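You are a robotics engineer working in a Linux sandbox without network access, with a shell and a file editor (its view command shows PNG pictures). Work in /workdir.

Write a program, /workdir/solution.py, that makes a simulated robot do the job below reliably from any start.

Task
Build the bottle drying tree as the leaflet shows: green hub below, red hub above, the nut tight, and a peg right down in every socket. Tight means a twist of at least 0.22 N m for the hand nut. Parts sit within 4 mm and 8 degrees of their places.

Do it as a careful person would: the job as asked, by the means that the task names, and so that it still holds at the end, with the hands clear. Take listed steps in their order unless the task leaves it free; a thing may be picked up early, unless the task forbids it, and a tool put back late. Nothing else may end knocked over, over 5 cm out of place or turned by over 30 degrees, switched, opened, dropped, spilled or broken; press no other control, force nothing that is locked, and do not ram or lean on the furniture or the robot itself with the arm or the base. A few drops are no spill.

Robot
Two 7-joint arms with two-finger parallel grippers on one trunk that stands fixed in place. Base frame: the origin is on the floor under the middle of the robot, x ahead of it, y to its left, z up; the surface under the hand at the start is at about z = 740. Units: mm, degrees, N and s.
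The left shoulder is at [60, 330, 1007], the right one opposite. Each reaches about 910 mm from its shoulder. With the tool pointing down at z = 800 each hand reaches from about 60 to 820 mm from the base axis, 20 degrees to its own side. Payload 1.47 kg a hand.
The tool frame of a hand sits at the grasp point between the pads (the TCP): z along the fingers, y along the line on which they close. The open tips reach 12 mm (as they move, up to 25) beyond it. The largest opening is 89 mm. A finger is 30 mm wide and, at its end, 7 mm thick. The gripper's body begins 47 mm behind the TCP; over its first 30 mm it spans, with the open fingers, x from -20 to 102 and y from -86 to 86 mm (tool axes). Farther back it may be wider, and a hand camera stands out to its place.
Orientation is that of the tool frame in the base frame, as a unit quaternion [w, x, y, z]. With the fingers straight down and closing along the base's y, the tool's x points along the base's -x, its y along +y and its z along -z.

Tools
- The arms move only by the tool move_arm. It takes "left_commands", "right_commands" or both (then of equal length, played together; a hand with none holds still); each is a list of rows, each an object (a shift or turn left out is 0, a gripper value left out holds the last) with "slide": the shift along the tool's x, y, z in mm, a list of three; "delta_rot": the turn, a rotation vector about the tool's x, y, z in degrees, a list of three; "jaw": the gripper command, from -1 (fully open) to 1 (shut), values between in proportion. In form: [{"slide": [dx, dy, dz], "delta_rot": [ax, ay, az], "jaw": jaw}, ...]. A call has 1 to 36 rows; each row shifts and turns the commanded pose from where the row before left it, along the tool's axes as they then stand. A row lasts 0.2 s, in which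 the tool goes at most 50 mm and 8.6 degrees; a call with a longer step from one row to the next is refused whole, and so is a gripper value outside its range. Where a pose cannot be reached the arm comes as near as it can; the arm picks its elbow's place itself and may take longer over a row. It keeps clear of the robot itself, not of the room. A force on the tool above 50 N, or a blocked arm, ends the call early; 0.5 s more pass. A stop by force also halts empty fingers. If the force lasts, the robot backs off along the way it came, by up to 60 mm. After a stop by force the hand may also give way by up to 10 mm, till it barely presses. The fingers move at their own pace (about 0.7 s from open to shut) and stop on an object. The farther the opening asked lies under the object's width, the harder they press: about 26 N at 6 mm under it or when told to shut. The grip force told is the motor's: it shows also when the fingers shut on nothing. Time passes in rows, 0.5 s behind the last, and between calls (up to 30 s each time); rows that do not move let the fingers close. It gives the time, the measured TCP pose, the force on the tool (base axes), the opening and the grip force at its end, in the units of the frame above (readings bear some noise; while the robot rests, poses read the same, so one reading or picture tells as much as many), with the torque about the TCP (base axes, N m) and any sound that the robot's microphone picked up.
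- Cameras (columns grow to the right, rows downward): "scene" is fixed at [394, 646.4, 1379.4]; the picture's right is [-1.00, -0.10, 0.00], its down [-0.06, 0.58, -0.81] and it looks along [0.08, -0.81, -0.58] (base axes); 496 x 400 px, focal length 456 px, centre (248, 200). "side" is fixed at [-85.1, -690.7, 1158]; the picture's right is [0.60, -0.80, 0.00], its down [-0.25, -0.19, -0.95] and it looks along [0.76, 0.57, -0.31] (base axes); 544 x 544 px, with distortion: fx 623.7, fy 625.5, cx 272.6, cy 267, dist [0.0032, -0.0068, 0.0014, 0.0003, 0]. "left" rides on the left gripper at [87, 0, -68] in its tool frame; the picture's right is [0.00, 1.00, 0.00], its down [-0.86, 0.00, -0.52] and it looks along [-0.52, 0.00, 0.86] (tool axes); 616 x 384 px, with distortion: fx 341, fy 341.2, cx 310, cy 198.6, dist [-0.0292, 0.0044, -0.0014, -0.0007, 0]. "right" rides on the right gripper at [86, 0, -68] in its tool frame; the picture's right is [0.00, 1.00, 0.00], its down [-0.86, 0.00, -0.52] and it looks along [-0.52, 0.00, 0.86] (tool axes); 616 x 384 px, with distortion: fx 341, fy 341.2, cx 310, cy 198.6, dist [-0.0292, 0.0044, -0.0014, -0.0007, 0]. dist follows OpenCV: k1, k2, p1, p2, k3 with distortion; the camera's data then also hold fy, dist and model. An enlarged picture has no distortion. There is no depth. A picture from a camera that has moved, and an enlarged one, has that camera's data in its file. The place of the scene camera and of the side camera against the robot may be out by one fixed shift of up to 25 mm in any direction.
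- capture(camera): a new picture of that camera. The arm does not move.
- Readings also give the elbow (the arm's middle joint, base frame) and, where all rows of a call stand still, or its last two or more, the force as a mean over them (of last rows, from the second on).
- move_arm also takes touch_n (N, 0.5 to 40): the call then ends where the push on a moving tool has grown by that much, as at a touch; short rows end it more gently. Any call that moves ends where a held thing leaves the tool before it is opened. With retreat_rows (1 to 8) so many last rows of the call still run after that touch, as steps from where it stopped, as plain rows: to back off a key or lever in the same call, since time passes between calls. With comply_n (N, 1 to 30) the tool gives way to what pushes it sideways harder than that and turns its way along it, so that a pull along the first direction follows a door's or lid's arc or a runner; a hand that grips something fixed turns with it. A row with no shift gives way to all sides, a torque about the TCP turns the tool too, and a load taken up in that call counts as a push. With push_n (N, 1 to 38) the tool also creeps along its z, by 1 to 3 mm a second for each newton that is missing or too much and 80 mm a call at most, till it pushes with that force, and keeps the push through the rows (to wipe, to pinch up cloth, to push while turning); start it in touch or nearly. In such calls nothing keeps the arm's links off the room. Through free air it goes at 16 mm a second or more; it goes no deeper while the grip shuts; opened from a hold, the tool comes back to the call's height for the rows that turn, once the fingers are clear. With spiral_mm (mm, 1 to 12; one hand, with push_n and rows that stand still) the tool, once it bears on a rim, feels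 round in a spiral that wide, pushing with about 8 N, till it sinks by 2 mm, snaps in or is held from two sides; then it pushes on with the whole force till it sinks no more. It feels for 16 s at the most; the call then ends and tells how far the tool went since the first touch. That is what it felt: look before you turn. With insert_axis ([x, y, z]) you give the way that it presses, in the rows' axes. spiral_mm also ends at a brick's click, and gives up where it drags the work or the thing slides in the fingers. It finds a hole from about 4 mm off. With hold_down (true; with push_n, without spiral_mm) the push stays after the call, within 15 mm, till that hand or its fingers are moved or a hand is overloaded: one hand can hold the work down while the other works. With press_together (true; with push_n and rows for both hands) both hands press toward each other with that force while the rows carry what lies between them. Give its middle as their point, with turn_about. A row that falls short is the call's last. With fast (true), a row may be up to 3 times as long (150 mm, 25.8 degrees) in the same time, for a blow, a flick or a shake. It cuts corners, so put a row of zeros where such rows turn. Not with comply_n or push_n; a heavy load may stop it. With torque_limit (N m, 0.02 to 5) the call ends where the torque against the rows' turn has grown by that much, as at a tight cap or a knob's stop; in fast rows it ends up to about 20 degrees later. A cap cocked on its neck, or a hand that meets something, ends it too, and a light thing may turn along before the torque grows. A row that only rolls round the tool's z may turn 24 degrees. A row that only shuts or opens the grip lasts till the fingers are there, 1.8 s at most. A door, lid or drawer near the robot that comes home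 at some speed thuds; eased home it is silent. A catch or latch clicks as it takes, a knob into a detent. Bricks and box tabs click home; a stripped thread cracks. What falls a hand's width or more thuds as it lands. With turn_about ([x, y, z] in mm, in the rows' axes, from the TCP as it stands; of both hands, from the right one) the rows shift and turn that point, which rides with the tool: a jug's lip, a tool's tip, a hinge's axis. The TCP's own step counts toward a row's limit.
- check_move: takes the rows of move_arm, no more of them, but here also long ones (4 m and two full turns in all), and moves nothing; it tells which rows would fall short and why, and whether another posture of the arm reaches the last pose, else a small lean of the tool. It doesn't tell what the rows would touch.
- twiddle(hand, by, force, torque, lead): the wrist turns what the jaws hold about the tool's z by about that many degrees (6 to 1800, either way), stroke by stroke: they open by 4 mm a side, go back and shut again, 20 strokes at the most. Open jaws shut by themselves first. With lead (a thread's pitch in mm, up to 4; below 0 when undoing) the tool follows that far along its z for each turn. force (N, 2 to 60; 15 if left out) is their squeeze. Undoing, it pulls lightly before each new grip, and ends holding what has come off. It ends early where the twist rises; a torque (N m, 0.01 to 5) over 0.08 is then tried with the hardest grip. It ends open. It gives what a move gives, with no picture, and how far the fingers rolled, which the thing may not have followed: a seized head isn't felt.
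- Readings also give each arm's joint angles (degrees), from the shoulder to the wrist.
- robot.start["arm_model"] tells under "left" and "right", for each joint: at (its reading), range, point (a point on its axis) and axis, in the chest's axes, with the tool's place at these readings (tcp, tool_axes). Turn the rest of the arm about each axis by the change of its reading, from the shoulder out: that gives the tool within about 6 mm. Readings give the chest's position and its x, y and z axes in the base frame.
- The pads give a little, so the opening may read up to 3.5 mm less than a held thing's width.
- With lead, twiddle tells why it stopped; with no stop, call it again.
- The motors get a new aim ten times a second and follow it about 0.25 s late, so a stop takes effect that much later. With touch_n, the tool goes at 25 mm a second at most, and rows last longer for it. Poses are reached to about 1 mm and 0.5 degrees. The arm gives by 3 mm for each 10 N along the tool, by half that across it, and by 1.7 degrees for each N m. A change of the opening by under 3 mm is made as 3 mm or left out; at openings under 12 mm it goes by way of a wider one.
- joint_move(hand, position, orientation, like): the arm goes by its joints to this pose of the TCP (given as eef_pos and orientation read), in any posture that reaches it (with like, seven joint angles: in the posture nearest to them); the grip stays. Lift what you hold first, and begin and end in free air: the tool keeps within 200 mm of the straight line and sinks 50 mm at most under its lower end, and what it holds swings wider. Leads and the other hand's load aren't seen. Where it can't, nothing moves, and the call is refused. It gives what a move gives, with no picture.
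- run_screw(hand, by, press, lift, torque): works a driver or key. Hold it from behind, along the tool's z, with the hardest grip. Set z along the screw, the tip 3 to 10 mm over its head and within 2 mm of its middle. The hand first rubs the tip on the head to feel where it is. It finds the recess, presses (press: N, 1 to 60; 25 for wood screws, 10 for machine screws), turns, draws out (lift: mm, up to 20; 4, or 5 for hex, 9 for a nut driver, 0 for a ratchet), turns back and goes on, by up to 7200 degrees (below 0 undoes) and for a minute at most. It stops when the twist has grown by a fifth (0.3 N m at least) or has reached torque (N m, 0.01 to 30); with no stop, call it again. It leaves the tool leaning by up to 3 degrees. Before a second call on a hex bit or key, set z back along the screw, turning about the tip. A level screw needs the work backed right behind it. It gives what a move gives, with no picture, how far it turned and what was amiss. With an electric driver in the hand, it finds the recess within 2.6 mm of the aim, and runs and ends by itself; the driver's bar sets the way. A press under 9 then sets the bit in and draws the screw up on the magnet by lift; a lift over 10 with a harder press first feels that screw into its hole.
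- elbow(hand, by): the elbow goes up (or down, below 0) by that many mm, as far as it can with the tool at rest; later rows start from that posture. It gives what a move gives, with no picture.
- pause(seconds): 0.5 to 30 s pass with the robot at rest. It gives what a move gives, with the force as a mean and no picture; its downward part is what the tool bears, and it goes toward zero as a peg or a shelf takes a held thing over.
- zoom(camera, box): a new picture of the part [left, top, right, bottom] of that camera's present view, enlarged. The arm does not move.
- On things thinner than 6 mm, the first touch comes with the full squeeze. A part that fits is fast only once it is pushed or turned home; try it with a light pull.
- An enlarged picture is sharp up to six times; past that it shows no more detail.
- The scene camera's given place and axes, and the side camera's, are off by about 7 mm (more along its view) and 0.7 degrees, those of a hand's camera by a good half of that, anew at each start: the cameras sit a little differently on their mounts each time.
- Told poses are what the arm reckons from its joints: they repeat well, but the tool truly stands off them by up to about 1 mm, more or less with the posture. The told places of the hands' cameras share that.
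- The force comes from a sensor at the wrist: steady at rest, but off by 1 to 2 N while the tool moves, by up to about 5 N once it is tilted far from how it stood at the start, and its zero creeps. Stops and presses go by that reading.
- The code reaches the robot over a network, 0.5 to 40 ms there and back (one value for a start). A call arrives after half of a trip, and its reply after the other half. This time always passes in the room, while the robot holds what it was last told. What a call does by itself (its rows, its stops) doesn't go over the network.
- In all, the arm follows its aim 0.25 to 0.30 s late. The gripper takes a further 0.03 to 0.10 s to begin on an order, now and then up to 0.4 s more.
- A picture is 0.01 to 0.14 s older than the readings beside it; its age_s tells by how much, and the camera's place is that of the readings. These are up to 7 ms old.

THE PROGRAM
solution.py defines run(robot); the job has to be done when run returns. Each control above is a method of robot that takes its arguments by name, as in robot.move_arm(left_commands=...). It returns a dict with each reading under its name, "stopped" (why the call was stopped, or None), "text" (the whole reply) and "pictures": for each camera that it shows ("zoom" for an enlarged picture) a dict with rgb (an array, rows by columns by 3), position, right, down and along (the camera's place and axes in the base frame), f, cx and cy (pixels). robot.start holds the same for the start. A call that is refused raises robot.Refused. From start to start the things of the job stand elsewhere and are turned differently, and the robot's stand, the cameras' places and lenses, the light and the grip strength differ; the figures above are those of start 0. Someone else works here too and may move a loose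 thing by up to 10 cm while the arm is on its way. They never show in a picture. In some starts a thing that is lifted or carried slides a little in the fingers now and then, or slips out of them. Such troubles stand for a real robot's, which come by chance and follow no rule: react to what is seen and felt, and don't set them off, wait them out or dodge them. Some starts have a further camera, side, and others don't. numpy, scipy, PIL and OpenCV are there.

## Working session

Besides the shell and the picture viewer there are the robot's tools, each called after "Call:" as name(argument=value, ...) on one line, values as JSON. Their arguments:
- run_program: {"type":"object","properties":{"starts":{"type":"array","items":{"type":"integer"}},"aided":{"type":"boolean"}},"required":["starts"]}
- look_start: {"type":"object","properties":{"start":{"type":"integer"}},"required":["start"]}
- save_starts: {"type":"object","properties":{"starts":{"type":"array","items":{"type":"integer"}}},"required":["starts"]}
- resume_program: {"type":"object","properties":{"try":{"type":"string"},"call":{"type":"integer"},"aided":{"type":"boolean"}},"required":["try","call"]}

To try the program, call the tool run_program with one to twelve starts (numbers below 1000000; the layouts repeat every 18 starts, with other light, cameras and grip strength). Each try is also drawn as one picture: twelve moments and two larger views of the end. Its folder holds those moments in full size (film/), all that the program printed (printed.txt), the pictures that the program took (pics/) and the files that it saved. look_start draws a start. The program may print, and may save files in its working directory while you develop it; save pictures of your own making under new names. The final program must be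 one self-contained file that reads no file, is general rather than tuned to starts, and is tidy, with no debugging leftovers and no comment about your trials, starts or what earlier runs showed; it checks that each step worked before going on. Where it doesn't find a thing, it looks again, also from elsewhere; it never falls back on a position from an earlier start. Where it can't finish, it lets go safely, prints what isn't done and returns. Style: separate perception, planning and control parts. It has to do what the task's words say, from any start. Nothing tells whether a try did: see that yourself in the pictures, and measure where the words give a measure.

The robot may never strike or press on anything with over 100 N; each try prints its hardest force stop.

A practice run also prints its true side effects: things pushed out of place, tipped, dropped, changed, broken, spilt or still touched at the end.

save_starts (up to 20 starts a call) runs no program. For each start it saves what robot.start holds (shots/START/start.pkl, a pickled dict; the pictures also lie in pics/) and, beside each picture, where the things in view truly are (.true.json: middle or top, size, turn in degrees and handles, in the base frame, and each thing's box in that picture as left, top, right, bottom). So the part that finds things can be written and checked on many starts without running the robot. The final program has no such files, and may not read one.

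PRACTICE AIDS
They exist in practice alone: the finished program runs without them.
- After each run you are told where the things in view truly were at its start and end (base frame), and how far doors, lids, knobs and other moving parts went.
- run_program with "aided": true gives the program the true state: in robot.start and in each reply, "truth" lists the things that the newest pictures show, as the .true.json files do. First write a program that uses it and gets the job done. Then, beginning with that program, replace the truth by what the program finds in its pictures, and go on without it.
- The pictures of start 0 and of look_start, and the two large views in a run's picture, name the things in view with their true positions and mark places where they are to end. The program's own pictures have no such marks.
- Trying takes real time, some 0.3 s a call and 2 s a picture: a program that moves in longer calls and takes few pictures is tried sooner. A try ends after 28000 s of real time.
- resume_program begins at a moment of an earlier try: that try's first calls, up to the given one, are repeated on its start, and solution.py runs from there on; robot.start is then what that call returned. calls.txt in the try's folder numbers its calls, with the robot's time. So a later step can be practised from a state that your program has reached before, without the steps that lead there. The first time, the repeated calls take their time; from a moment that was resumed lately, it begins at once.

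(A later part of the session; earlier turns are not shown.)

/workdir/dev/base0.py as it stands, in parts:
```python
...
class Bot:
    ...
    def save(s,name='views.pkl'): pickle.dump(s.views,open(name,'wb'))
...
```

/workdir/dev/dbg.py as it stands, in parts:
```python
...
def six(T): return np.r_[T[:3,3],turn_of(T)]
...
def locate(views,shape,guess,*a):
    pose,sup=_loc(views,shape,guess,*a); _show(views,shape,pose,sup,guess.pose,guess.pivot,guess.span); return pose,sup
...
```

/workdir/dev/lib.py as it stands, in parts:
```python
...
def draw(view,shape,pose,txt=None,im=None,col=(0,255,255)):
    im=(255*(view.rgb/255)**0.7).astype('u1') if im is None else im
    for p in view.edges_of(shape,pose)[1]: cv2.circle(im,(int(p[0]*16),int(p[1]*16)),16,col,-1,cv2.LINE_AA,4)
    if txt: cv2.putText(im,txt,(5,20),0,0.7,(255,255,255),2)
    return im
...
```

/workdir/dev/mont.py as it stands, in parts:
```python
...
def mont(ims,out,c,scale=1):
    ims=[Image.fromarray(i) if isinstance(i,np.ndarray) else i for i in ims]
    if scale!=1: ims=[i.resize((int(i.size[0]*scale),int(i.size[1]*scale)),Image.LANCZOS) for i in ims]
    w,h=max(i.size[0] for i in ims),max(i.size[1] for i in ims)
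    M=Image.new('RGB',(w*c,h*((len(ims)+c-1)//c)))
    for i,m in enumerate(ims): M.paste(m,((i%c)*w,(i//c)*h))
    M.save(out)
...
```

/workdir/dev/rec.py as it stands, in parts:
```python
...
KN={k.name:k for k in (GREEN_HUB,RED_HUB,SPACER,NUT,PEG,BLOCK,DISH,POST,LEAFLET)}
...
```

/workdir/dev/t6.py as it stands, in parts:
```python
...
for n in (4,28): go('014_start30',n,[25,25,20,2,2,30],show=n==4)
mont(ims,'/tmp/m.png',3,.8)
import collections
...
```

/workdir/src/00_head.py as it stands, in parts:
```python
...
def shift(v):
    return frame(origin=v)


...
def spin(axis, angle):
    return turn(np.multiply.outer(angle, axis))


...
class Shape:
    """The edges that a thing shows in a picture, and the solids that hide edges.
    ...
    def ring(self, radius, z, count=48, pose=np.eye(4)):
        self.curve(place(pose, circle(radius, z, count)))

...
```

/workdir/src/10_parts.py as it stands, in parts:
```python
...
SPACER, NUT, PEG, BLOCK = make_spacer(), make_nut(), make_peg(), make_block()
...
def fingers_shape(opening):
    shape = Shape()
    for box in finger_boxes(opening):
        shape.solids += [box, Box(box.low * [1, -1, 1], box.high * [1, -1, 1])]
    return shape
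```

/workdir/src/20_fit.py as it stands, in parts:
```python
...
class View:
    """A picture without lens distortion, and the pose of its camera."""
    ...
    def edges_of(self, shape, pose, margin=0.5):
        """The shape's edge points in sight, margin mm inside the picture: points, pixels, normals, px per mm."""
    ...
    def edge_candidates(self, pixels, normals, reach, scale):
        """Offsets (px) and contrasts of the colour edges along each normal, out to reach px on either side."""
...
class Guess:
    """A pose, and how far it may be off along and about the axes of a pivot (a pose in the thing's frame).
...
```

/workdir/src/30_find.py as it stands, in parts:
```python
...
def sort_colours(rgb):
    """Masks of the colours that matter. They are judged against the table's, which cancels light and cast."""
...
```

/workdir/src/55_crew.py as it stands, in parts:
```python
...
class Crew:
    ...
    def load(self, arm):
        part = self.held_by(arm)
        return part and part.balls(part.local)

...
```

Call:
run_program(starts=[0,1,2,4,5,7,8,9,10,12], aided=true)

```text
start 0: the program ran to its end; ended at 358 s after 267 calls; force stops 0; side effects: none; picture: runs/016_start0/film.png
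truly, at the start (base frame, mm): drip dish middle [566.0, -75.0, 844.0], turned 75.0 degrees; green hub middle [377.0, 53.0, 770.0], turned -39.0 degrees; red hub middle [359.0, -238.0, 770.0], turned 151.0 degrees; spacer middle [571.0, 110.0, 760.0], turned -149.0 degrees; drying peg middle [527.0, 261.0, 805.0], turned -88.0 degrees; drying peg middle [606.0, 264.0, 805.0], turned -88.0 degrees; drying peg middle [528.0, 211.0, 805.0], turned -88.0 degrees; drying peg middle [608.0, 214.0, 805.0], turned -88.0 degrees; drying peg middle [412.0, -383.0, 805.0], turned -105.0 degrees; drying peg middle [490.0, -404.0, 805.0], turned -105.0 degrees; drying peg middle [399.0, -432.0, 805.0], turned -105.0 degrees; drying peg middle [477.0, -452.0, 805.0], turned -105.0 degrees; hand nut middle [502.0, -300.0, 751.0], turned 19.0 degrees; peg block middle [444.0, -418.0, 755.0], turned -105.0 degrees; peg block middle [567.0, 238.0, 755.0], turned -88.0 degrees; leaflet middle [778.0, -366.0, 873.0], turned -108.0 degrees
truly, at the end (base frame, mm): drip dish middle [566.0, -75.0, 844.0], turned 75.0 degrees; green hub middle [377.0, 53.0, 770.0], turned -39.0 degrees; red hub middle [515.0, -127.0, 784.0], turned 78.0 degrees; spacer middle [611.0, -13.0, 764.0], turned 54.0 degrees; drying peg middle [527.0, 261.0, 805.0], turned -88.0 degrees; drying peg middle [606.0, 264.0, 805.0], turned -88.0 degrees; drying peg middle [528.0, 211.0, 805.0], turned -88.0 degrees; drying peg middle [608.0, 214.0, 805.0], turned -88.0 degrees; drying peg middle [386.0, -322.0, 746.0], turned -84.0 degrees; drying peg middle [490.0, -404.0, 805.0], turned -105.0 degrees; drying peg middle [509.0, 61.0, 761.0], turned 49.0 degrees; drying peg middle [477.0, -452.0, 805.0],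 turned -105.0 degrees; hand nut middle [502.0, -300.0, 751.0], turned 19.0 degrees; peg block middle [445.0, -418.0, 755.0], turned -105.0 degrees

start 1: the program ran to its end; ended at 349 s after 260 calls; force stops 0; side effects: tree peg0 on the floor; picture: runs/016_start1/film.png
truly, at the start (base frame, mm): drip dish middle [450.0, -20.0, 844.0], turned -174.0 degrees; green hub middle [399.0, 290.0, 770.0], turned -149.0 degrees; red hub middle [309.0, -245.0, 770.0], turned -4.0 degrees; spacer middle [675.0, 243.0, 760.0], turned 136.0 degrees; drying peg middle [477.0, 214.0, 805.0], turned -83.0 degrees; drying peg middle [557.0, 224.0, 805.0], turned -83.0 degrees; drying peg middle [484.0, 164.0, 805.0], turned -83.0 degrees; drying peg middle [563.0, 175.0, 805.0], turned -83.0 degrees; drying peg middle [454.0, -300.0, 805.0], turned -136.0 degrees; drying peg middle [510.0, -358.0, 805.0], turned -136.0 degrees; drying peg middle [418.0, -335.0, 805.0], turned -136.0 degrees; drying peg middle [474.0, -393.0, 805.0], turned -136.0 degrees; hand nut middle [473.0, -214.0, 751.0], turned -85.0 degrees; peg block middle [520.0, 194.0, 755.0], turned -83.0 degrees; peg block middle [464.0, -347.0, 755.0], turned -136.0 degrees; leaflet middle [713.0, -356.0, 873.0], turned -113.0 degrees
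truly, at the end (base frame, mm): drip dish middle [450.0, -20.0, 844.0], turned -174.0 degrees; green hub middle [399.0, 290.0, 770.0], turned -149.0 degrees; red hub middle [309.0, -245.0, 770.0], turned -4.0 degrees; spacer middle [531.0, 39.0, 788.0], turned 107.0 degrees; drying peg middle [286.0, 139.0, 6.0], turned 131.0 degrees; drying peg middle [556.0, 224.0, 805.0], turned -83.0 degrees; drying peg middle [484.0, 164.0, 805.0], turned -83.0 degrees; drying peg middle [563.0, 175.0, 805.0], turned -83.0 degrees; drying peg middle [454.0, -300.0, 805.0], turned -136.0 degrees; drying peg middle [510.0, -358.0, 805.0], turned -136.0 degrees; drying peg middle [352.0, -25.0, 773.0], turned 89.0 degrees; drying peg middle [474.0, -393.0, 805.0], turned -136.0 degrees; hand nut middle [485.0, -82.0, 761.0], turned 146.0 degrees; peg block middle [464.0, -347.0, 755.0], turned -136.0 degrees

start 2: the program ran to its end; ended at 306 s after 222 calls; force stops 0; side effects: none; picture: runs/016_start2/film.png
truly, at the start (base frame, mm): drip dish middle [619.0, 53.0, 844.0], turned -80.0 degrees; green hub middle [443.0, 202.0, 770.0], turned -20.0 degrees; red hub middle [519.0, -156.0, 770.0], turned -98.0 degrees; spacer middle [653.0, 360.0, 760.0], turned -88.0 degrees; drying peg middle [424.0, 369.0, 805.0], turned -60.0 degrees; drying peg middle [493.0, 410.0, 805.0], turned -60.0 degrees; drying peg middle [450.0, 326.0, 805.0], turned -60.0 degrees; drying peg middle [518.0, 367.0, 805.0], turned -60.0 degrees; drying peg middle [526.0, -268.0, 805.0], turned -82.0 degrees; drying peg middle [605.0, -256.0, 805.0], turned -82.0 degrees; drying peg middle [533.0, -317.0, 805.0], turned -82.0 degrees; drying peg middle [612.0,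 -306.0, 805.0], turned -82.0 degrees; hand nut middle [777.0, -139.0, 751.0], turned -145.0 degrees; peg block middle [569.0, -287.0, 755.0], turned -82.0 degrees; peg block middle [471.0, 368.0, 755.0], turned -60.0 degrees
truly, at the end (base frame, mm): drip dish middle [619.0, 53.0, 844.0], turned -80.0 degrees; green hub middle [566.0, 103.0, 783.0], turned -35.0 degrees; red hub middle [519.0, -156.0, 770.0], turned -98.0 degrees; spacer middle [653.0, 360.0, 760.0], turned -88.0 degrees; drying peg middle [446.0, 255.0, 746.0], turned -73.0 degrees; drying peg middle [493.0, 410.0, 805.0], turned -59.0 degrees; drying peg middle [530.0, 95.0, 774.0], turned -130.0 degrees; drying peg middle [518.0, 367.0, 805.0], turned -59.0 degrees; drying peg middle [526.0, -268.0, 805.0], turned -82.0 degrees; drying peg middle [605.0, -256.0, 805.0], turned -82.0 degrees; drying peg middle [533.0, -317.0, 805.0], turned -82.0 degrees; drying peg middle [612.0, -306.0, 805.0], turned -82.0 degrees; hand nut middle [777.0, -139.0, 751.0], turned -145.0 degrees; peg block middle [471.0, 368.0, 755.0], turned -59.0 degrees

start 4: the program ran to its end; ended at 325 s after 240 calls; force stops 0; side effects: none; picture: runs/016_start4/film.png
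truly, at the start (base frame, mm): drip dish middle [651.0, 77.0, 844.0], turned 1.0 degrees; green hub middle [468.0, 130.0, 770.0], turned 17.0 degrees; red hub middle [562.0, -161.0, 770.0], turned 3.0 degrees; spacer middle [587.0, 248.0, 760.0], turned 103.0 degrees; drying peg middle [576.0, 379.0, 805.0], turned -95.0 degrees; drying peg middle [656.0, 372.0, 805.0], turned -95.0 degrees; drying peg middle [571.0, 329.0, 805.0], turned -95.0 degrees; drying peg middle [651.0, 322.0, 805.0], turned -95.0 degrees; drying peg middle [615.0, -256.0, 805.0], turned -75.0 degrees; drying peg middle [692.0, -236.0, 805.0], turned -75.0 degrees; drying peg middle [627.0, -305.0, 805.0], turned -75.0 degrees; drying peg middle [705.0, -285.0, 805.0], turned -75.0 degrees; hand nut middle [656.0, -92.0, 751.0], turned 123.0 degrees
truly, at the end (base frame, mm): drip dish middle [651.0, 77.0, 844.0], turned 1.0 degrees; green hub middle [468.0, 130.0, 770.0], turned 17.0 degrees; red hub middle [562.0, -161.0, 770.0], turned 3.0 degrees; spacer middle [642.0, 148.0, 773.0], turned -52.0 degrees; drying peg middle [576.0, 379.0, 805.0], turned -95.0 degrees; drying peg middle [656.0, 372.0, 805.0], turned -95.0 degrees; drying peg middle [650.0, -63.0, 759.0], turned 97.0 degrees; drying peg middle [651.0, 322.0, 805.0], turned -95.0 degrees; drying peg middle [545.0, -114.0, 746.0], turned 53.0 degrees; drying peg middle [692.0, -236.0, 805.0], turned -75.0 degrees; drying peg middle [627.0, -305.0, 805.0], turned -75.0 degrees; drying peg middle [705.0, -285.0, 805.0], turned -75.0 degrees; hand nut middle [657.0, -92.0, 751.0], turned 123.0 degrees

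start 5: the program ran to its end; ended at 375 s after 274 calls; force stops 0; side effects: none; picture: runs/016_start5/film.png
truly, at the start (base frame, mm): drip dish middle [595.0, -83.0, 844.0], turned 31.0 degrees; green hub middle [393.0, 35.0, 770.0], turned -40.0 degrees; red hub middle [474.0, -302.0, 770.0], turned 76.0 degrees; spacer middle [443.0, 212.0, 760.0], turned 66.0 degrees; drying peg middle [580.0, 189.0, 805.0], turned -99.0 degrees; drying peg middle [659.0, 177.0, 805.0], turned -99.0 degrees; drying peg middle [572.0, 140.0, 805.0], turned -99.0 degrees; drying peg middle [651.0, 127.0, 805.0], turned -99.0 degrees; drying peg middle [552.0, -473.0, 805.0], turned -110.0 degrees; drying peg middle [628.0, -501.0, 805.0], turned -110.0 degrees; drying peg middle [535.0, -520.0, 805.0], turned -110.0 degrees; drying peg middle [611.0, -548.0, 805.0], turned -110.0 degrees; hand nut middle [581.0, -334.0, 751.0], turned 119.0 degrees; peg block middle [581.0, -511.0, 755.0], turned -110.0 degrees; leaflet middle [881.0, -389.0, 873.0], turned -90.0 degrees; peg block middle [615.0, 158.0, 755.0], turned -99.0 degrees
truly, at the end (base frame, mm): drip dish middle [595.0, -83.0, 844.0], turned 31.0 degrees; green hub middle [393.0, 35.0, 770.0], turned -40.0 degrees; red hub middle [474.0, -302.0, 770.0], turned 76.0 degrees; spacer middle [454.0, 69.0, 755.0], turned 139.0 degrees; drying peg middle [459.0, -73.0, 763.0], turned 92.0 degrees; drying peg middle [659.0, 177.0, 805.0], turned -99.0 degrees; drying peg middle [576.0, 143.0, 805.0], turned -90.0 degrees; drying peg middle [651.0, 127.0, 805.0], turned -99.0 degrees; drying peg middle [552.0, -473.0, 805.0], turned -110.0 degrees; drying peg middle [628.0, -501.0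, 805.0], turned -110.0 degrees; drying peg middle [673.0, -242.0, 746.0], turned -79.0 degrees; drying peg middle [611.0, -548.0, 805.0], turned -110.0 degrees; hand nut middle [609.0, -154.0, 761.0], turned 178.0 degrees

start 7: the program ran to its end; ended at 348 s after 264 calls; force stops 0; side effects: none; picture: runs/016_start7/film.png
truly, at the start (base frame, mm): drip dish middle [381.0, 20.0, 844.0], turned 88.0 degrees; green hub middle [422.0, 256.0, 770.0], turned -131.0 degrees; red hub middle [434.0, -247.0, 770.0], turned -156.0 degrees; spacer middle [608.0, -24.0, 760.0], turned 108.0 degrees; drying peg middle [523.0, 252.0, 805.0], turned -79.0 degrees; drying peg middle [602.0, 267.0, 805.0], turned -79.0 degrees; drying peg middle [533.0, 203.0, 805.0], turned -79.0 degrees; drying peg middle [611.0, 218.0, 805.0], turned -79.0 degrees; drying peg middle [469.0, -399.0, 805.0], turned -87.0 degrees; drying peg middle [549.0, -395.0, 805.0], turned -87.0 degrees; drying peg middle [471.0, -449.0, 805.0], turned -87.0 degrees; drying peg middle [551.0, -445.0, 805.0], turned -87.0 degrees; hand nut middle [544.0, -267.0, 751.0], turned 155.0 degrees; peg block middle [567.0, 235.0, 755.0], turned -79.0 degrees; peg block middle [510.0, -422.0, 755.0], turned -87.0 degrees; leaflet middle [748.0, -370.0, 873.0], turned -110.0 degrees
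truly, at the end (base frame, mm): drip dish middle [381.0, 20.0, 844.0], turned 88.0 degrees; green hub middle [422.0, 256.0, 770.0], turned -131.0 degrees; red hub middle [325.0, -28.0, 783.0], turned 144.0 degrees; spacer middle [528.0, -10.0, 760.0], turned -138.0 degrees; drying peg middle [523.0, 252.0, 805.0], turned -79.0 degrees; drying peg middle [602.0, 267.0, 805.0], turned -79.0 degrees; drying peg middle [533.0, 203.0, 805.0], turned -79.0 degrees; drying peg middle [611.0, 218.0, 805.0], turned -79.0 degrees; drying peg middle [318.0, 12.0, 776.0], turned -100.0 degrees; drying peg middle [549.0, -396.0, 805.0], turned -87.0 degrees; drying peg middle [419.0, -147.0, 746.0], turned 21.0 degrees; drying peg middle [551.0, -445.0, 805.0], turned -87.0 degrees; hand nut middle [544.0, -267.0, 751.0], turned 155.0 degrees; peg block middle [510.0, -422.0, 755.0], turned -87.0 degrees
setback the right arm was stopped: stopped (right hand): the held thing left the tool; the commanded pose is now the measured one

start 8: the program ran to its end; ended at 324 s after 241 calls; force stops 0; side effects: none; picture: runs/016_start8/film.png
truly, at the start (base frame, mm): drip dish middle [439.0, 192.0, 844.0], turned 100.0 degrees; green hub middle [296.0, 438.0, 770.0], turned 102.0 degrees; red hub middle [437.0, -47.0, 770.0], turned -77.0 degrees; spacer middle [530.0, 386.0, 760.0], turned 11.0 degrees; drying peg middle [467.0, 567.0, 805.0], turned -84.0 degrees; drying peg middle [546.0, 576.0, 805.0], turned -84.0 degrees; drying peg middle [472.0, 517.0, 805.0], turned -84.0 degrees; drying peg middle [552.0, 526.0, 805.0], turned -84.0 degrees; drying peg middle [509.0, -137.0, 805.0], turned -87.0 degrees; drying peg middle [589.0, -133.0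, 805.0], turned -87.0 degrees; drying peg middle [512.0, -187.0, 805.0], turned -87.0 degrees; drying peg middle [591.0, -182.0, 805.0], turned -87.0 degrees; hand nut middle [591.0, 55.0, 751.0], turned 161.0 degrees; peg block middle [509.0, 546.0, 755.0], turned -84.0 degrees; peg block middle [550.0, -160.0, 755.0], turned -87.0 degrees
truly, at the end (base frame, mm): drip dish middle [439.0, 192.0, 844.0], turned 100.0 degrees; green hub middle [169.0, 146.0, 76.0], turned 46.0 degrees; red hub middle [437.0, -47.0, 770.0], turned -77.0 degrees; spacer middle [530.0, 386.0, 760.0], turned 11.0 degrees; drying peg middle [476.0, 326.0, 763.0], turned 144.0 degrees; drying peg middle [546.0, 576.0, 805.0], turned -84.0 degrees; drying peg middle [693.0, 95.0, 746.0], turned 142.0 degrees; drying peg middle [551.0, 526.0, 805.0], turned -83.0 degrees; drying peg middle [509.0, -137.0, 805.0], turned -87.0 degrees; drying peg middle [589.0, -133.0, 805.0], turned -87.0 degrees; drying peg middle [512.0, -187.0, 805.0], turned -87.0 degrees; drying peg middle [591.0, -182.0, 805.0], turned -87.0 degrees; hand nut middle [500.0, 153.0, 761.0], turned -16.0 degrees; peg block middle [509.0, 546.0, 755.0], turned -84.0 degrees

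start 9: the program ran to its end; ended at 321 s after 230 calls; force stops 0; side effects: none; picture: runs/016_start9/film.png
truly, at the start (base frame, mm): drip dish middle [639.0, 80.0, 844.0], turned -94.0 degrees; green hub middle [421.0, -108.0, 770.0], turned 22.0 degrees; red hub middle [537.0, -300.0, 770.0], turned -16.0 degrees; spacer middle [539.0, 412.0, 760.0], turned -153.0 degrees; drying peg middle [370.0, 250.0, 805.0], turned -59.0 degrees; drying peg middle [439.0, 291.0, 805.0], turned -59.0 degrees; drying peg middle [396.0, 207.0, 805.0], turned -59.0 degrees; drying peg middle [465.0, 248.0, 805.0], turned -59.0 degrees; drying peg middle [604.0, -413.0, 805.0], turned -88.0 degrees; drying peg middle [684.0, -410.0, 805.0], turned -88.0 degrees; drying peg middle [606.0, -463.0, 805.0], turned -88.0 degrees; drying peg middle [686.0, -460.0, 805.0], turned -88.0 degrees; hand nut middle [747.0, -260.0, 751.0], turned 177.0 degrees; peg block middle [417.0, 249.0, 755.0], turned -59.0 degrees; peg block middle [645.0, -437.0, 755.0], turned -88.0 degrees
truly, at the end (base frame, mm): drip dish middle [639.0, 80.0, 844.0], turned -94.0 degrees; green hub middle [567.0, 90.0, 783.0], turned -95.0 degrees; red hub middle [537.0, -300.0, 770.0], turned -16.0 degrees; spacer middle [539.0, 412.0, 760.0], turned -153.0 degrees; drying peg middle [527.0, 258.0, 746.0], turned 124.0 degrees; drying peg middle [439.0, 291.0, 805.0], turned -59.0 degrees; drying peg middle [477.0, 128.0, 746.0], turned -72.0 degrees; drying peg middle [465.0, 248.0, 805.0], turned -59.0 degrees; drying peg middle [604.0, -413.0, 805.0], turned -88.0 degrees; drying peg middle [684.0, -410.0, 805.0], turned -88.0 degrees; drying peg middle [606.0, -463.0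, 805.0], turned -88.0 degrees; drying peg middle [686.0, -460.0, 805.0], turned -88.0 degrees; hand nut middle [747.0, -260.0, 751.0], turned 177.0 degrees; peg block middle [417.0, 249.0, 755.0], turned -59.0 degrees

start 10: the program ran to its end; ended at 347 s after 252 calls; force stops 0; side effects: none; picture: runs/016_start10/film.png
truly, at the start (base frame, mm): drip dish middle [550.0, -38.0, 844.0], turned -17.0 degrees; green hub middle [494.0, 240.0, 770.0], turned 34.0 degrees; red hub middle [369.0, -199.0, 770.0], turned 42.0 degrees; spacer middle [724.0, 379.0, 760.0], turned 132.0 degrees; drying peg middle [515.0, 384.0, 805.0], turned -80.0 degrees; drying peg middle [594.0, 397.0, 805.0], turned -80.0 degrees; drying peg middle [523.0, 334.0, 805.0], turned -80.0 degrees; drying peg middle [602.0, 348.0, 805.0], turned -80.0 degrees; drying peg middle [428.0, -353.0, 805.0], turned -81.0 degrees; drying peg middle [507.0, -340.0, 805.0], turned -81.0 degrees; drying peg middle [436.0, -402.0, 805.0], turned -81.0 degrees; drying peg middle [515.0, -390.0, 805.0], turned -81.0 degrees; hand nut middle [588.0, -238.0, 751.0], turned -111.0 degrees; peg block middle [471.0, -371.0, 755.0], turned -81.0 degrees; leaflet middle [776.0, -216.0, 873.0], turned -113.0 degrees; peg block middle [558.0, 366.0, 755.0], turned -80.0 degrees
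truly, at the end (base frame, mm): drip dish middle [550.0, -38.0, 844.0], turned -17.0 degrees; green hub middle [499.0, 14.0, 783.0], turned 138.0 degrees; red hub middle [369.0, -199.0, 770.0], turned 42.0 degrees; spacer middle [724.0, 379.0, 760.0], turned 132.0 degrees; drying peg middle [515.0, 384.0, 805.0], turned -80.0 degrees; drying peg middle [594.0, 397.0, 805.0], turned -80.0 degrees; drying peg middle [523.0, 334.0, 805.0], turned -80.0 degrees; drying peg middle [602.0, 348.0, 805.0], turned -80.0 degrees; drying peg middle [392.0, -305.0, 746.0], turned -73.0 degrees; drying peg middle [507.0, -340.0, 805.0], turned -81.0 degrees; drying peg middle [451.0, -122.0, 764.0], turned -167.0 degrees; drying peg middle [515.0, -390.0, 805.0], turned -81.0 degrees; hand nut middle [554.0, -110.0, 761.0], turned -60.0 degrees; peg block middle [471.0, -371.0, 755.0], turned -81.0 degrees; peg block middle [558.0, 366.0, 755.0], turned -80.0 degrees

start 12: the program ran to its end; ended at 362 s after 258 calls; force stops 0; side effects: none; picture: runs/016_start12/film.png
truly, at the start (base frame, mm): drip dish middle [515.0, -74.0, 844.0], turned -99.0 degrees; green hub middle [437.0, 136.0, 770.0], turned -127.0 degrees; red hub middle [378.0, -252.0, 770.0], turned -142.0 degrees; spacer middle [562.0, 101.0, 760.0], turned -152.0 degrees; drying peg middle [455.0, 278.0, 805.0], turned -62.0 degrees; drying peg middle [526.0, 316.0, 805.0], turned -62.0 degrees; drying peg middle [479.0, 234.0, 805.0], turned -62.0 degrees; drying peg middle [549.0, 272.0, 805.0], turned -62.0 degrees; drying peg middle [387.0, -400.0, 805.0], turned -108.0 degrees; drying peg middle [463.0, -426.0, 805.0], turned -108.0 degrees; drying peg middle [371.0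, -448.0, 805.0], turned -108.0 degrees; drying peg middle [447.0, -473.0, 805.0], turned -108.0 degrees; hand nut middle [514.0, -250.0, 751.0], turned -130.0 degrees; leaflet middle [645.0, -452.0, 873.0], turned -93.0 degrees; peg block middle [417.0, -437.0, 755.0], turned -108.0 degrees; peg block middle [502.0, 275.0, 755.0], turned -62.0 degrees
truly, at the end (base frame, mm): drip dish middle [515.0, -74.0, 844.0], turned -99.0 degrees; green hub middle [437.0, 136.0, 770.0], turned -127.0 degrees; red hub middle [398.0, -197.0, 770.0], turned 132.0 degrees; spacer middle [513.0, -4.0, 764.0], turned -70.0 degrees; drying peg middle [181.0, 124.0, 52.0], turned 119.0 degrees; drying peg middle [526.0, 316.0, 805.0], turned -62.0 degrees; drying peg middle [478.0, 235.0, 805.0], turned -62.0 degrees; drying peg middle [549.0, 272.0, 805.0], turned -62.0 degrees; drying peg middle [389.0, -260.0, 746.0], turned -142.0 degrees; drying peg middle [463.0, -426.0, 805.0], turned -108.0 degrees; drying peg middle [371.0, -448.0, 805.0], turned -108.0 degrees; drying peg middle [447.0, -473.0, 805.0], turned -108.0 degrees; hand nut middle [514.0, -250.0, 751.0], turned -130.0 degrees; peg block middle [417.0, -437.0, 755.0], turned -108.0 degrees; peg block middle [502.0, 276.0, 755.0], turned -62.0 degrees; leaflet middle [645.0, -452.0, 873.0], turned -93.0 degrees
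```

```bash
cd /workdir && cat > dev/drops.py <<'EOF'
from rec import *
def drops(s):
    d=pickle.load(open(f'/workdir/runs/016_start{s}/drops.pkl','rb'))
    for v in d['views']:
        w=View.__new__(View); w.f,w.centre,w.rgb,w.pose=v['f'],v['centre'],v['rgb'],v['pose']; w.size=np.array(w.rgb.shape[1::-1])
        w.blockers=[(fingers_shape(v['opening']),v['tool'])]+[(KN[n].shape,p) for n,p,a in d['things'] if not a]
        v['view']=w
    return d
SS=[0,1,2,4,5,7,8,9,10,12]
EOF
cd dev && python - <<'EOF'
from drops import *
ims=[]
for s in SS:
    d=drops(s); seen=set()
    print(s,[(n,p[:3,3].round().tolist()) for n,p in d['drops']])
    for v in d['views']:
        if v['tag']=='near' and v['key'] not in seen:
            seen.add(v['key']); im=v['rgb'].copy(); cv2.putText(im,'%d %s'%(s,v['key'][0]),(5,40),0,1.5,(255,255,255),3); ims.append(Image.fromarray(im))
print(len(ims)); mont(ims,'/tmp/m.png',6,0.5)
EOF
grep -B6 SETBACK ../runs/016_start7/log.txt | cut -c1-150
```

```text
0 [('spacer', [567.0, -63.0, 985.0]), ('red hub', [533.0, -123.0, 946.0]), ('peg', [524.0, -31.0, 916.0]), ('peg', [484.0, -316.0, 834.0])]
1 [('nut', [452.0, -46.0, 965.0]), ('spacer', [531.0, 38.0, 937.0]), ('peg', [403.0, -1.0, 911.0]), ('peg', [390.0, -74.0, 845.0])]
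2 [('green hub', [583.0, 85.0, 983.0]), ('peg', [543.0, 274.0, 856.0]), ('peg', [556.0, 72.0, 1020.0])]
4 [('spacer', [650.0, 106.0, 965.0]), ('peg', [650.0, 22.0, 834.0]), ('peg', [604.0, -50.0, 870.0])]
5 [('nut', [595.0, -111.0, 983.0]), ('spacer', [544.0, 80.0, 918.0]), ('peg', [611.0, -272.0, 976.0]), ('peg', [546.0, -86.0, 930.0])]
7 [('spacer', [410.0, 11.0, 988.0]), ('red hub', [360.0, 1.0, 965.0]), ('peg', [343.0, -8.0, 856.0]), ('peg', [460.0, -237.0, 871.0])]
8 [('green hub', [412.0, 186.0, 965.0]), ('nut', [448.0, 185.0, 977.0]), ('peg', [445.0, 224.0, 940.0]), ('peg', [461.0, 237.0, 930.0])]
9 [('green hub', [612.0, 81.0, 965.0]), ('peg', [583.0, 75.0, 833.0]), ('peg', [593.0, 95.0, 840.0])]
10 [('green hub', [527.0, 5.0, 965.0]), ('nut', [552.0, -58.0, 978.0]), ('peg', [476.0, -281.0, 871.0]), ('peg', [519.0, -87.0, 833.0])]
12 [('spacer', [511.0, -19.0, 962.0]), ('red hub', [461.0, -200.0, 924.0]), ('peg', [477.0, -31.0, 889.0]), ('peg', [446.0, -328.0, 873.0])]
34
[186] > pick  errand(0.85 right peg[ 471. -449.  745.] tilt -15)
[190]    fit 37 peg sup 0.83 at [ 471.32 -449.35  745.01] yaw -87.3 op 28.9 d [ 0.11 -0.07  0.01 -0.07 -0.1  -0.  ]
[193]    fit 38 peg sup 0.82 at [ 471.15 -449.39  745.03] yaw -87.3 op 28.9 d [ 0.03 -0.17  0.02  0.07  0.11 -0.  ]
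[196]    fit 39 peg sup 0.87 at [ 471.21 -449.52  745.04] yaw -87.3 op 28.9 d [ 0.13  0.06  0.01 -0.11 -0.18 -0.  ]
[200]       stop: joint_move stopped (right hand): the held thing left the tool; the commanded pose is now the measured one
[200]       SOUND heard thud
[200] SETBACK the right arm was stopped: stopped (right hand): the held thing left the tool; the commanded pose is now the measured one
```

View /tmp/m.png

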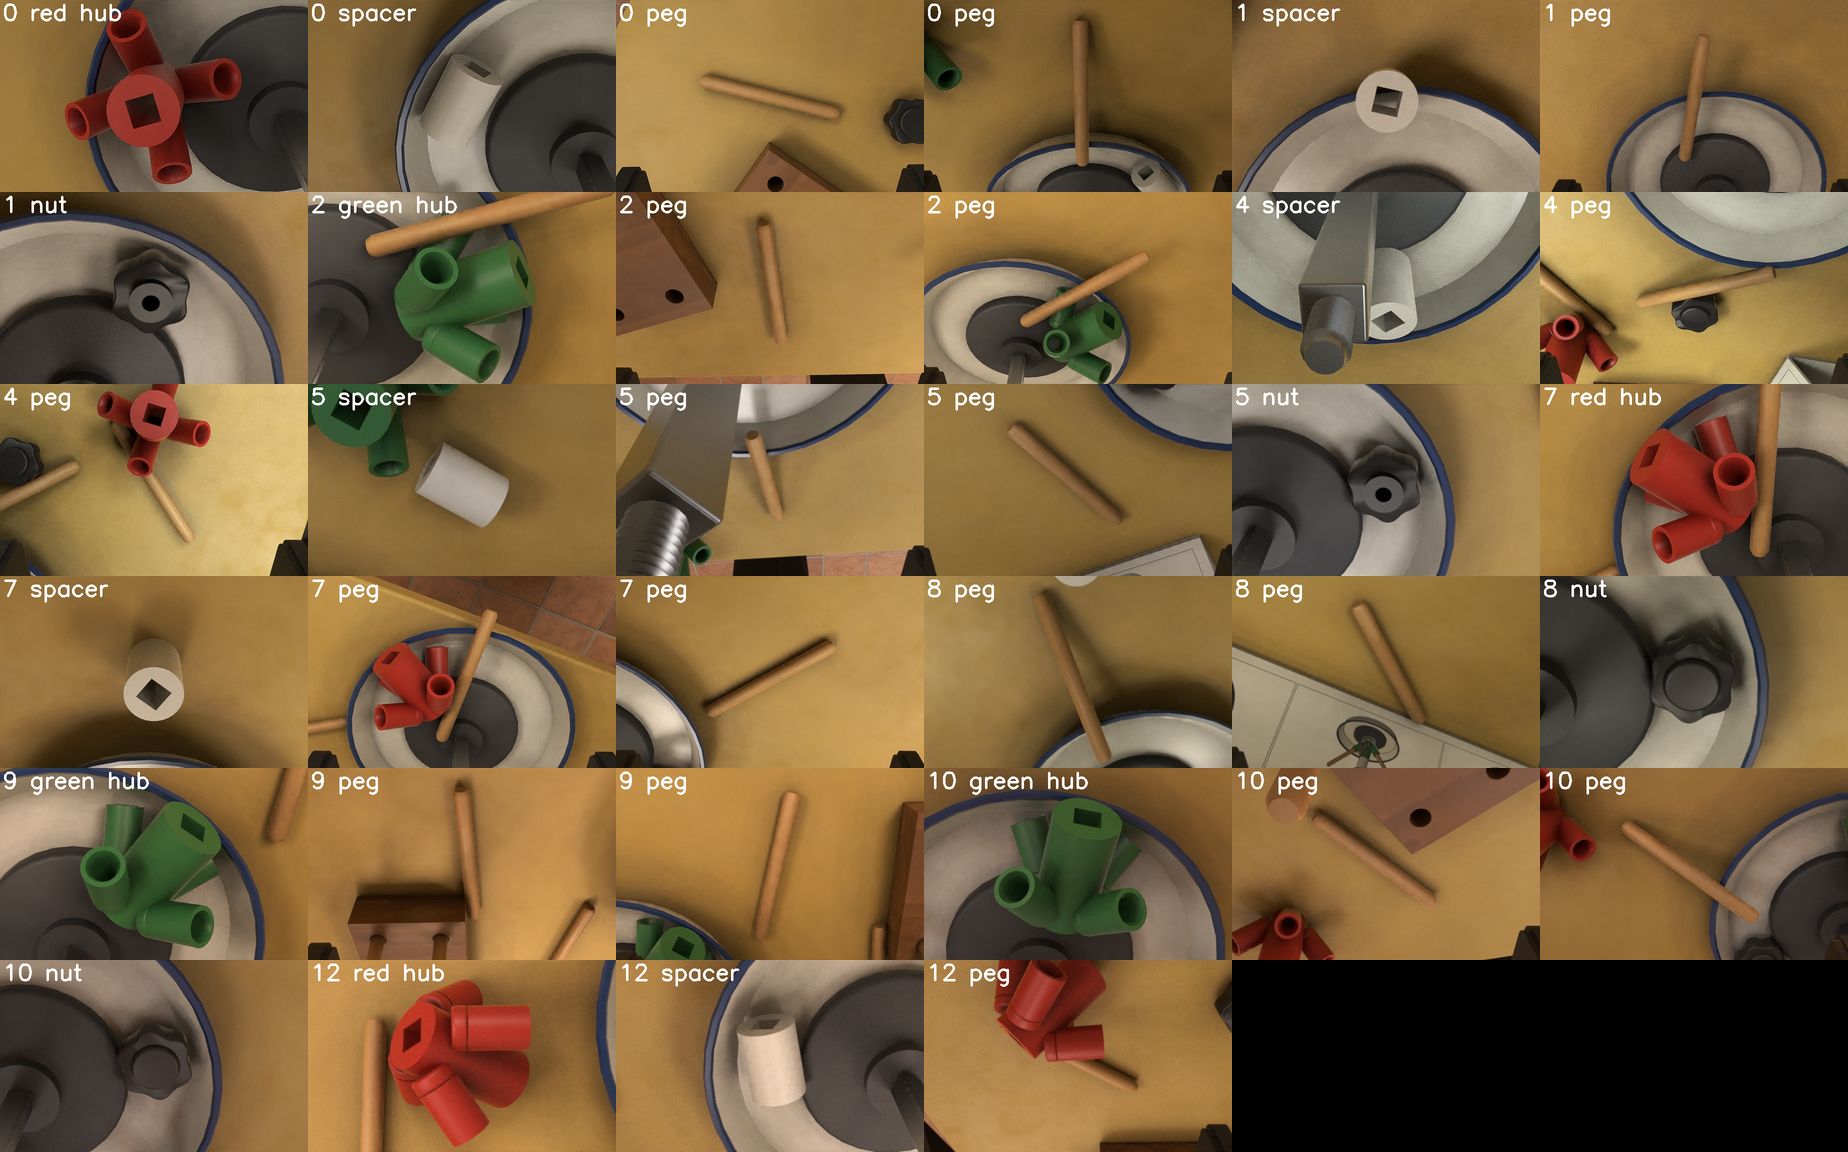

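```bash
cd /workdir/dev && python - <<'EOF'
from drops import *
ims=[]
for s in (1,5):
    d=drops(s); V=[v for v in d['views'] if v['tag']=='near' and v['key'][0]=='nut']; c=np.array(V[0]['key'][1:]); V=[v['view'] for v in V]
    g=Guess(shift(c)@spin(X,180)@shift(-11.5*Z),[4,4,4,15,15,30],shift(11.5*Z))
    pose,sup=locate(V,NUT.shape,g); print(six(pose),sup)
    for v in V:
        ims.append(Image.fromarray(draw(v,NUT.shape,pose)[60:330,150:470]))
        for r0 in (4,11):
            best=[]
            for r in np.arange(r0-1.5,r0+1.6,.2):
                for z in np.arange(-2,2.1,.4):
                    sh=Shape(); sh.ring(r,z,40)
                    _,px,n,sc=v.edges_of(sh,pose); pl,co=v.edge_candidates(px,n,3,sc); best.append(((co*np.exp(-pl**2)).max(1).mean(),r,z))
            print('  ',np.array(max(best)))
d=drops(4)
for v in d['views']:
    if v['tag']=='wide':
        m=sort_colours(v['rgb']); im=v['rgb'].copy(); im[m['wood']]=(255,0,255); im[m['black']]=(0,0,255); im[m['white']]=(0,255,255)
        ims.append(Image.fromarray(im))
W=Image.new('RGB',(1848,654))
for i,im in enumerate(ims): W.paste(im,(i*320,0) if i<4 else ((i-4)*616,270))
W.save('/tmp/m.png')
# dish floor radius
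for s in (1,9,10):
    d=drops(s); P=next(p for n,p,a in d['things'] if n=='dish'); V=[v['view'] for v in d['views'] if v['tag'] in('near','far')]; best=[]
    for r in np.arange(74,92,1.):
        for z in np.arange(5,13,1.):
            sh=Shape(); sh.ring(r,z,80); t=0
            for v in V[::2]:
                _,px,n,sc=v.edges_of(sh,P)
                if len(px)>5: pl,co=v.edge_candidates(px,n,3,sc); t+=(np.minimum(co,0.03)*np.exp(-pl**2/3)).max(1).sum()
            best.append((t,r,z))
    print(np.array(max(best)))
EOF
```

```text
[ 485.6   -81.66  773.04 -174.87  -39.53   -0.14] 0.863830696590226
   [ 0.45  4.1  -0.8 ]
   [ 0.24 10.3  -0.8 ]
   [0.22 4.3  0.8 ]
   [ 0.08 10.5   1.2 ]
[ 608.85 -152.77  773.03  175.89   -3.06    1.1 ] 0.8506208395245618
   [0.27 4.1  0.4 ]
   [ 0.14 10.7   0.4 ]
   [ 0.18  4.1  -0.  ]
   [ 0.07 10.3  -0.  ]
[ 4.07 88.    9.  ]
[ 1.92 88.   12.  ]
[ 3.24 88.   10.  ]
```

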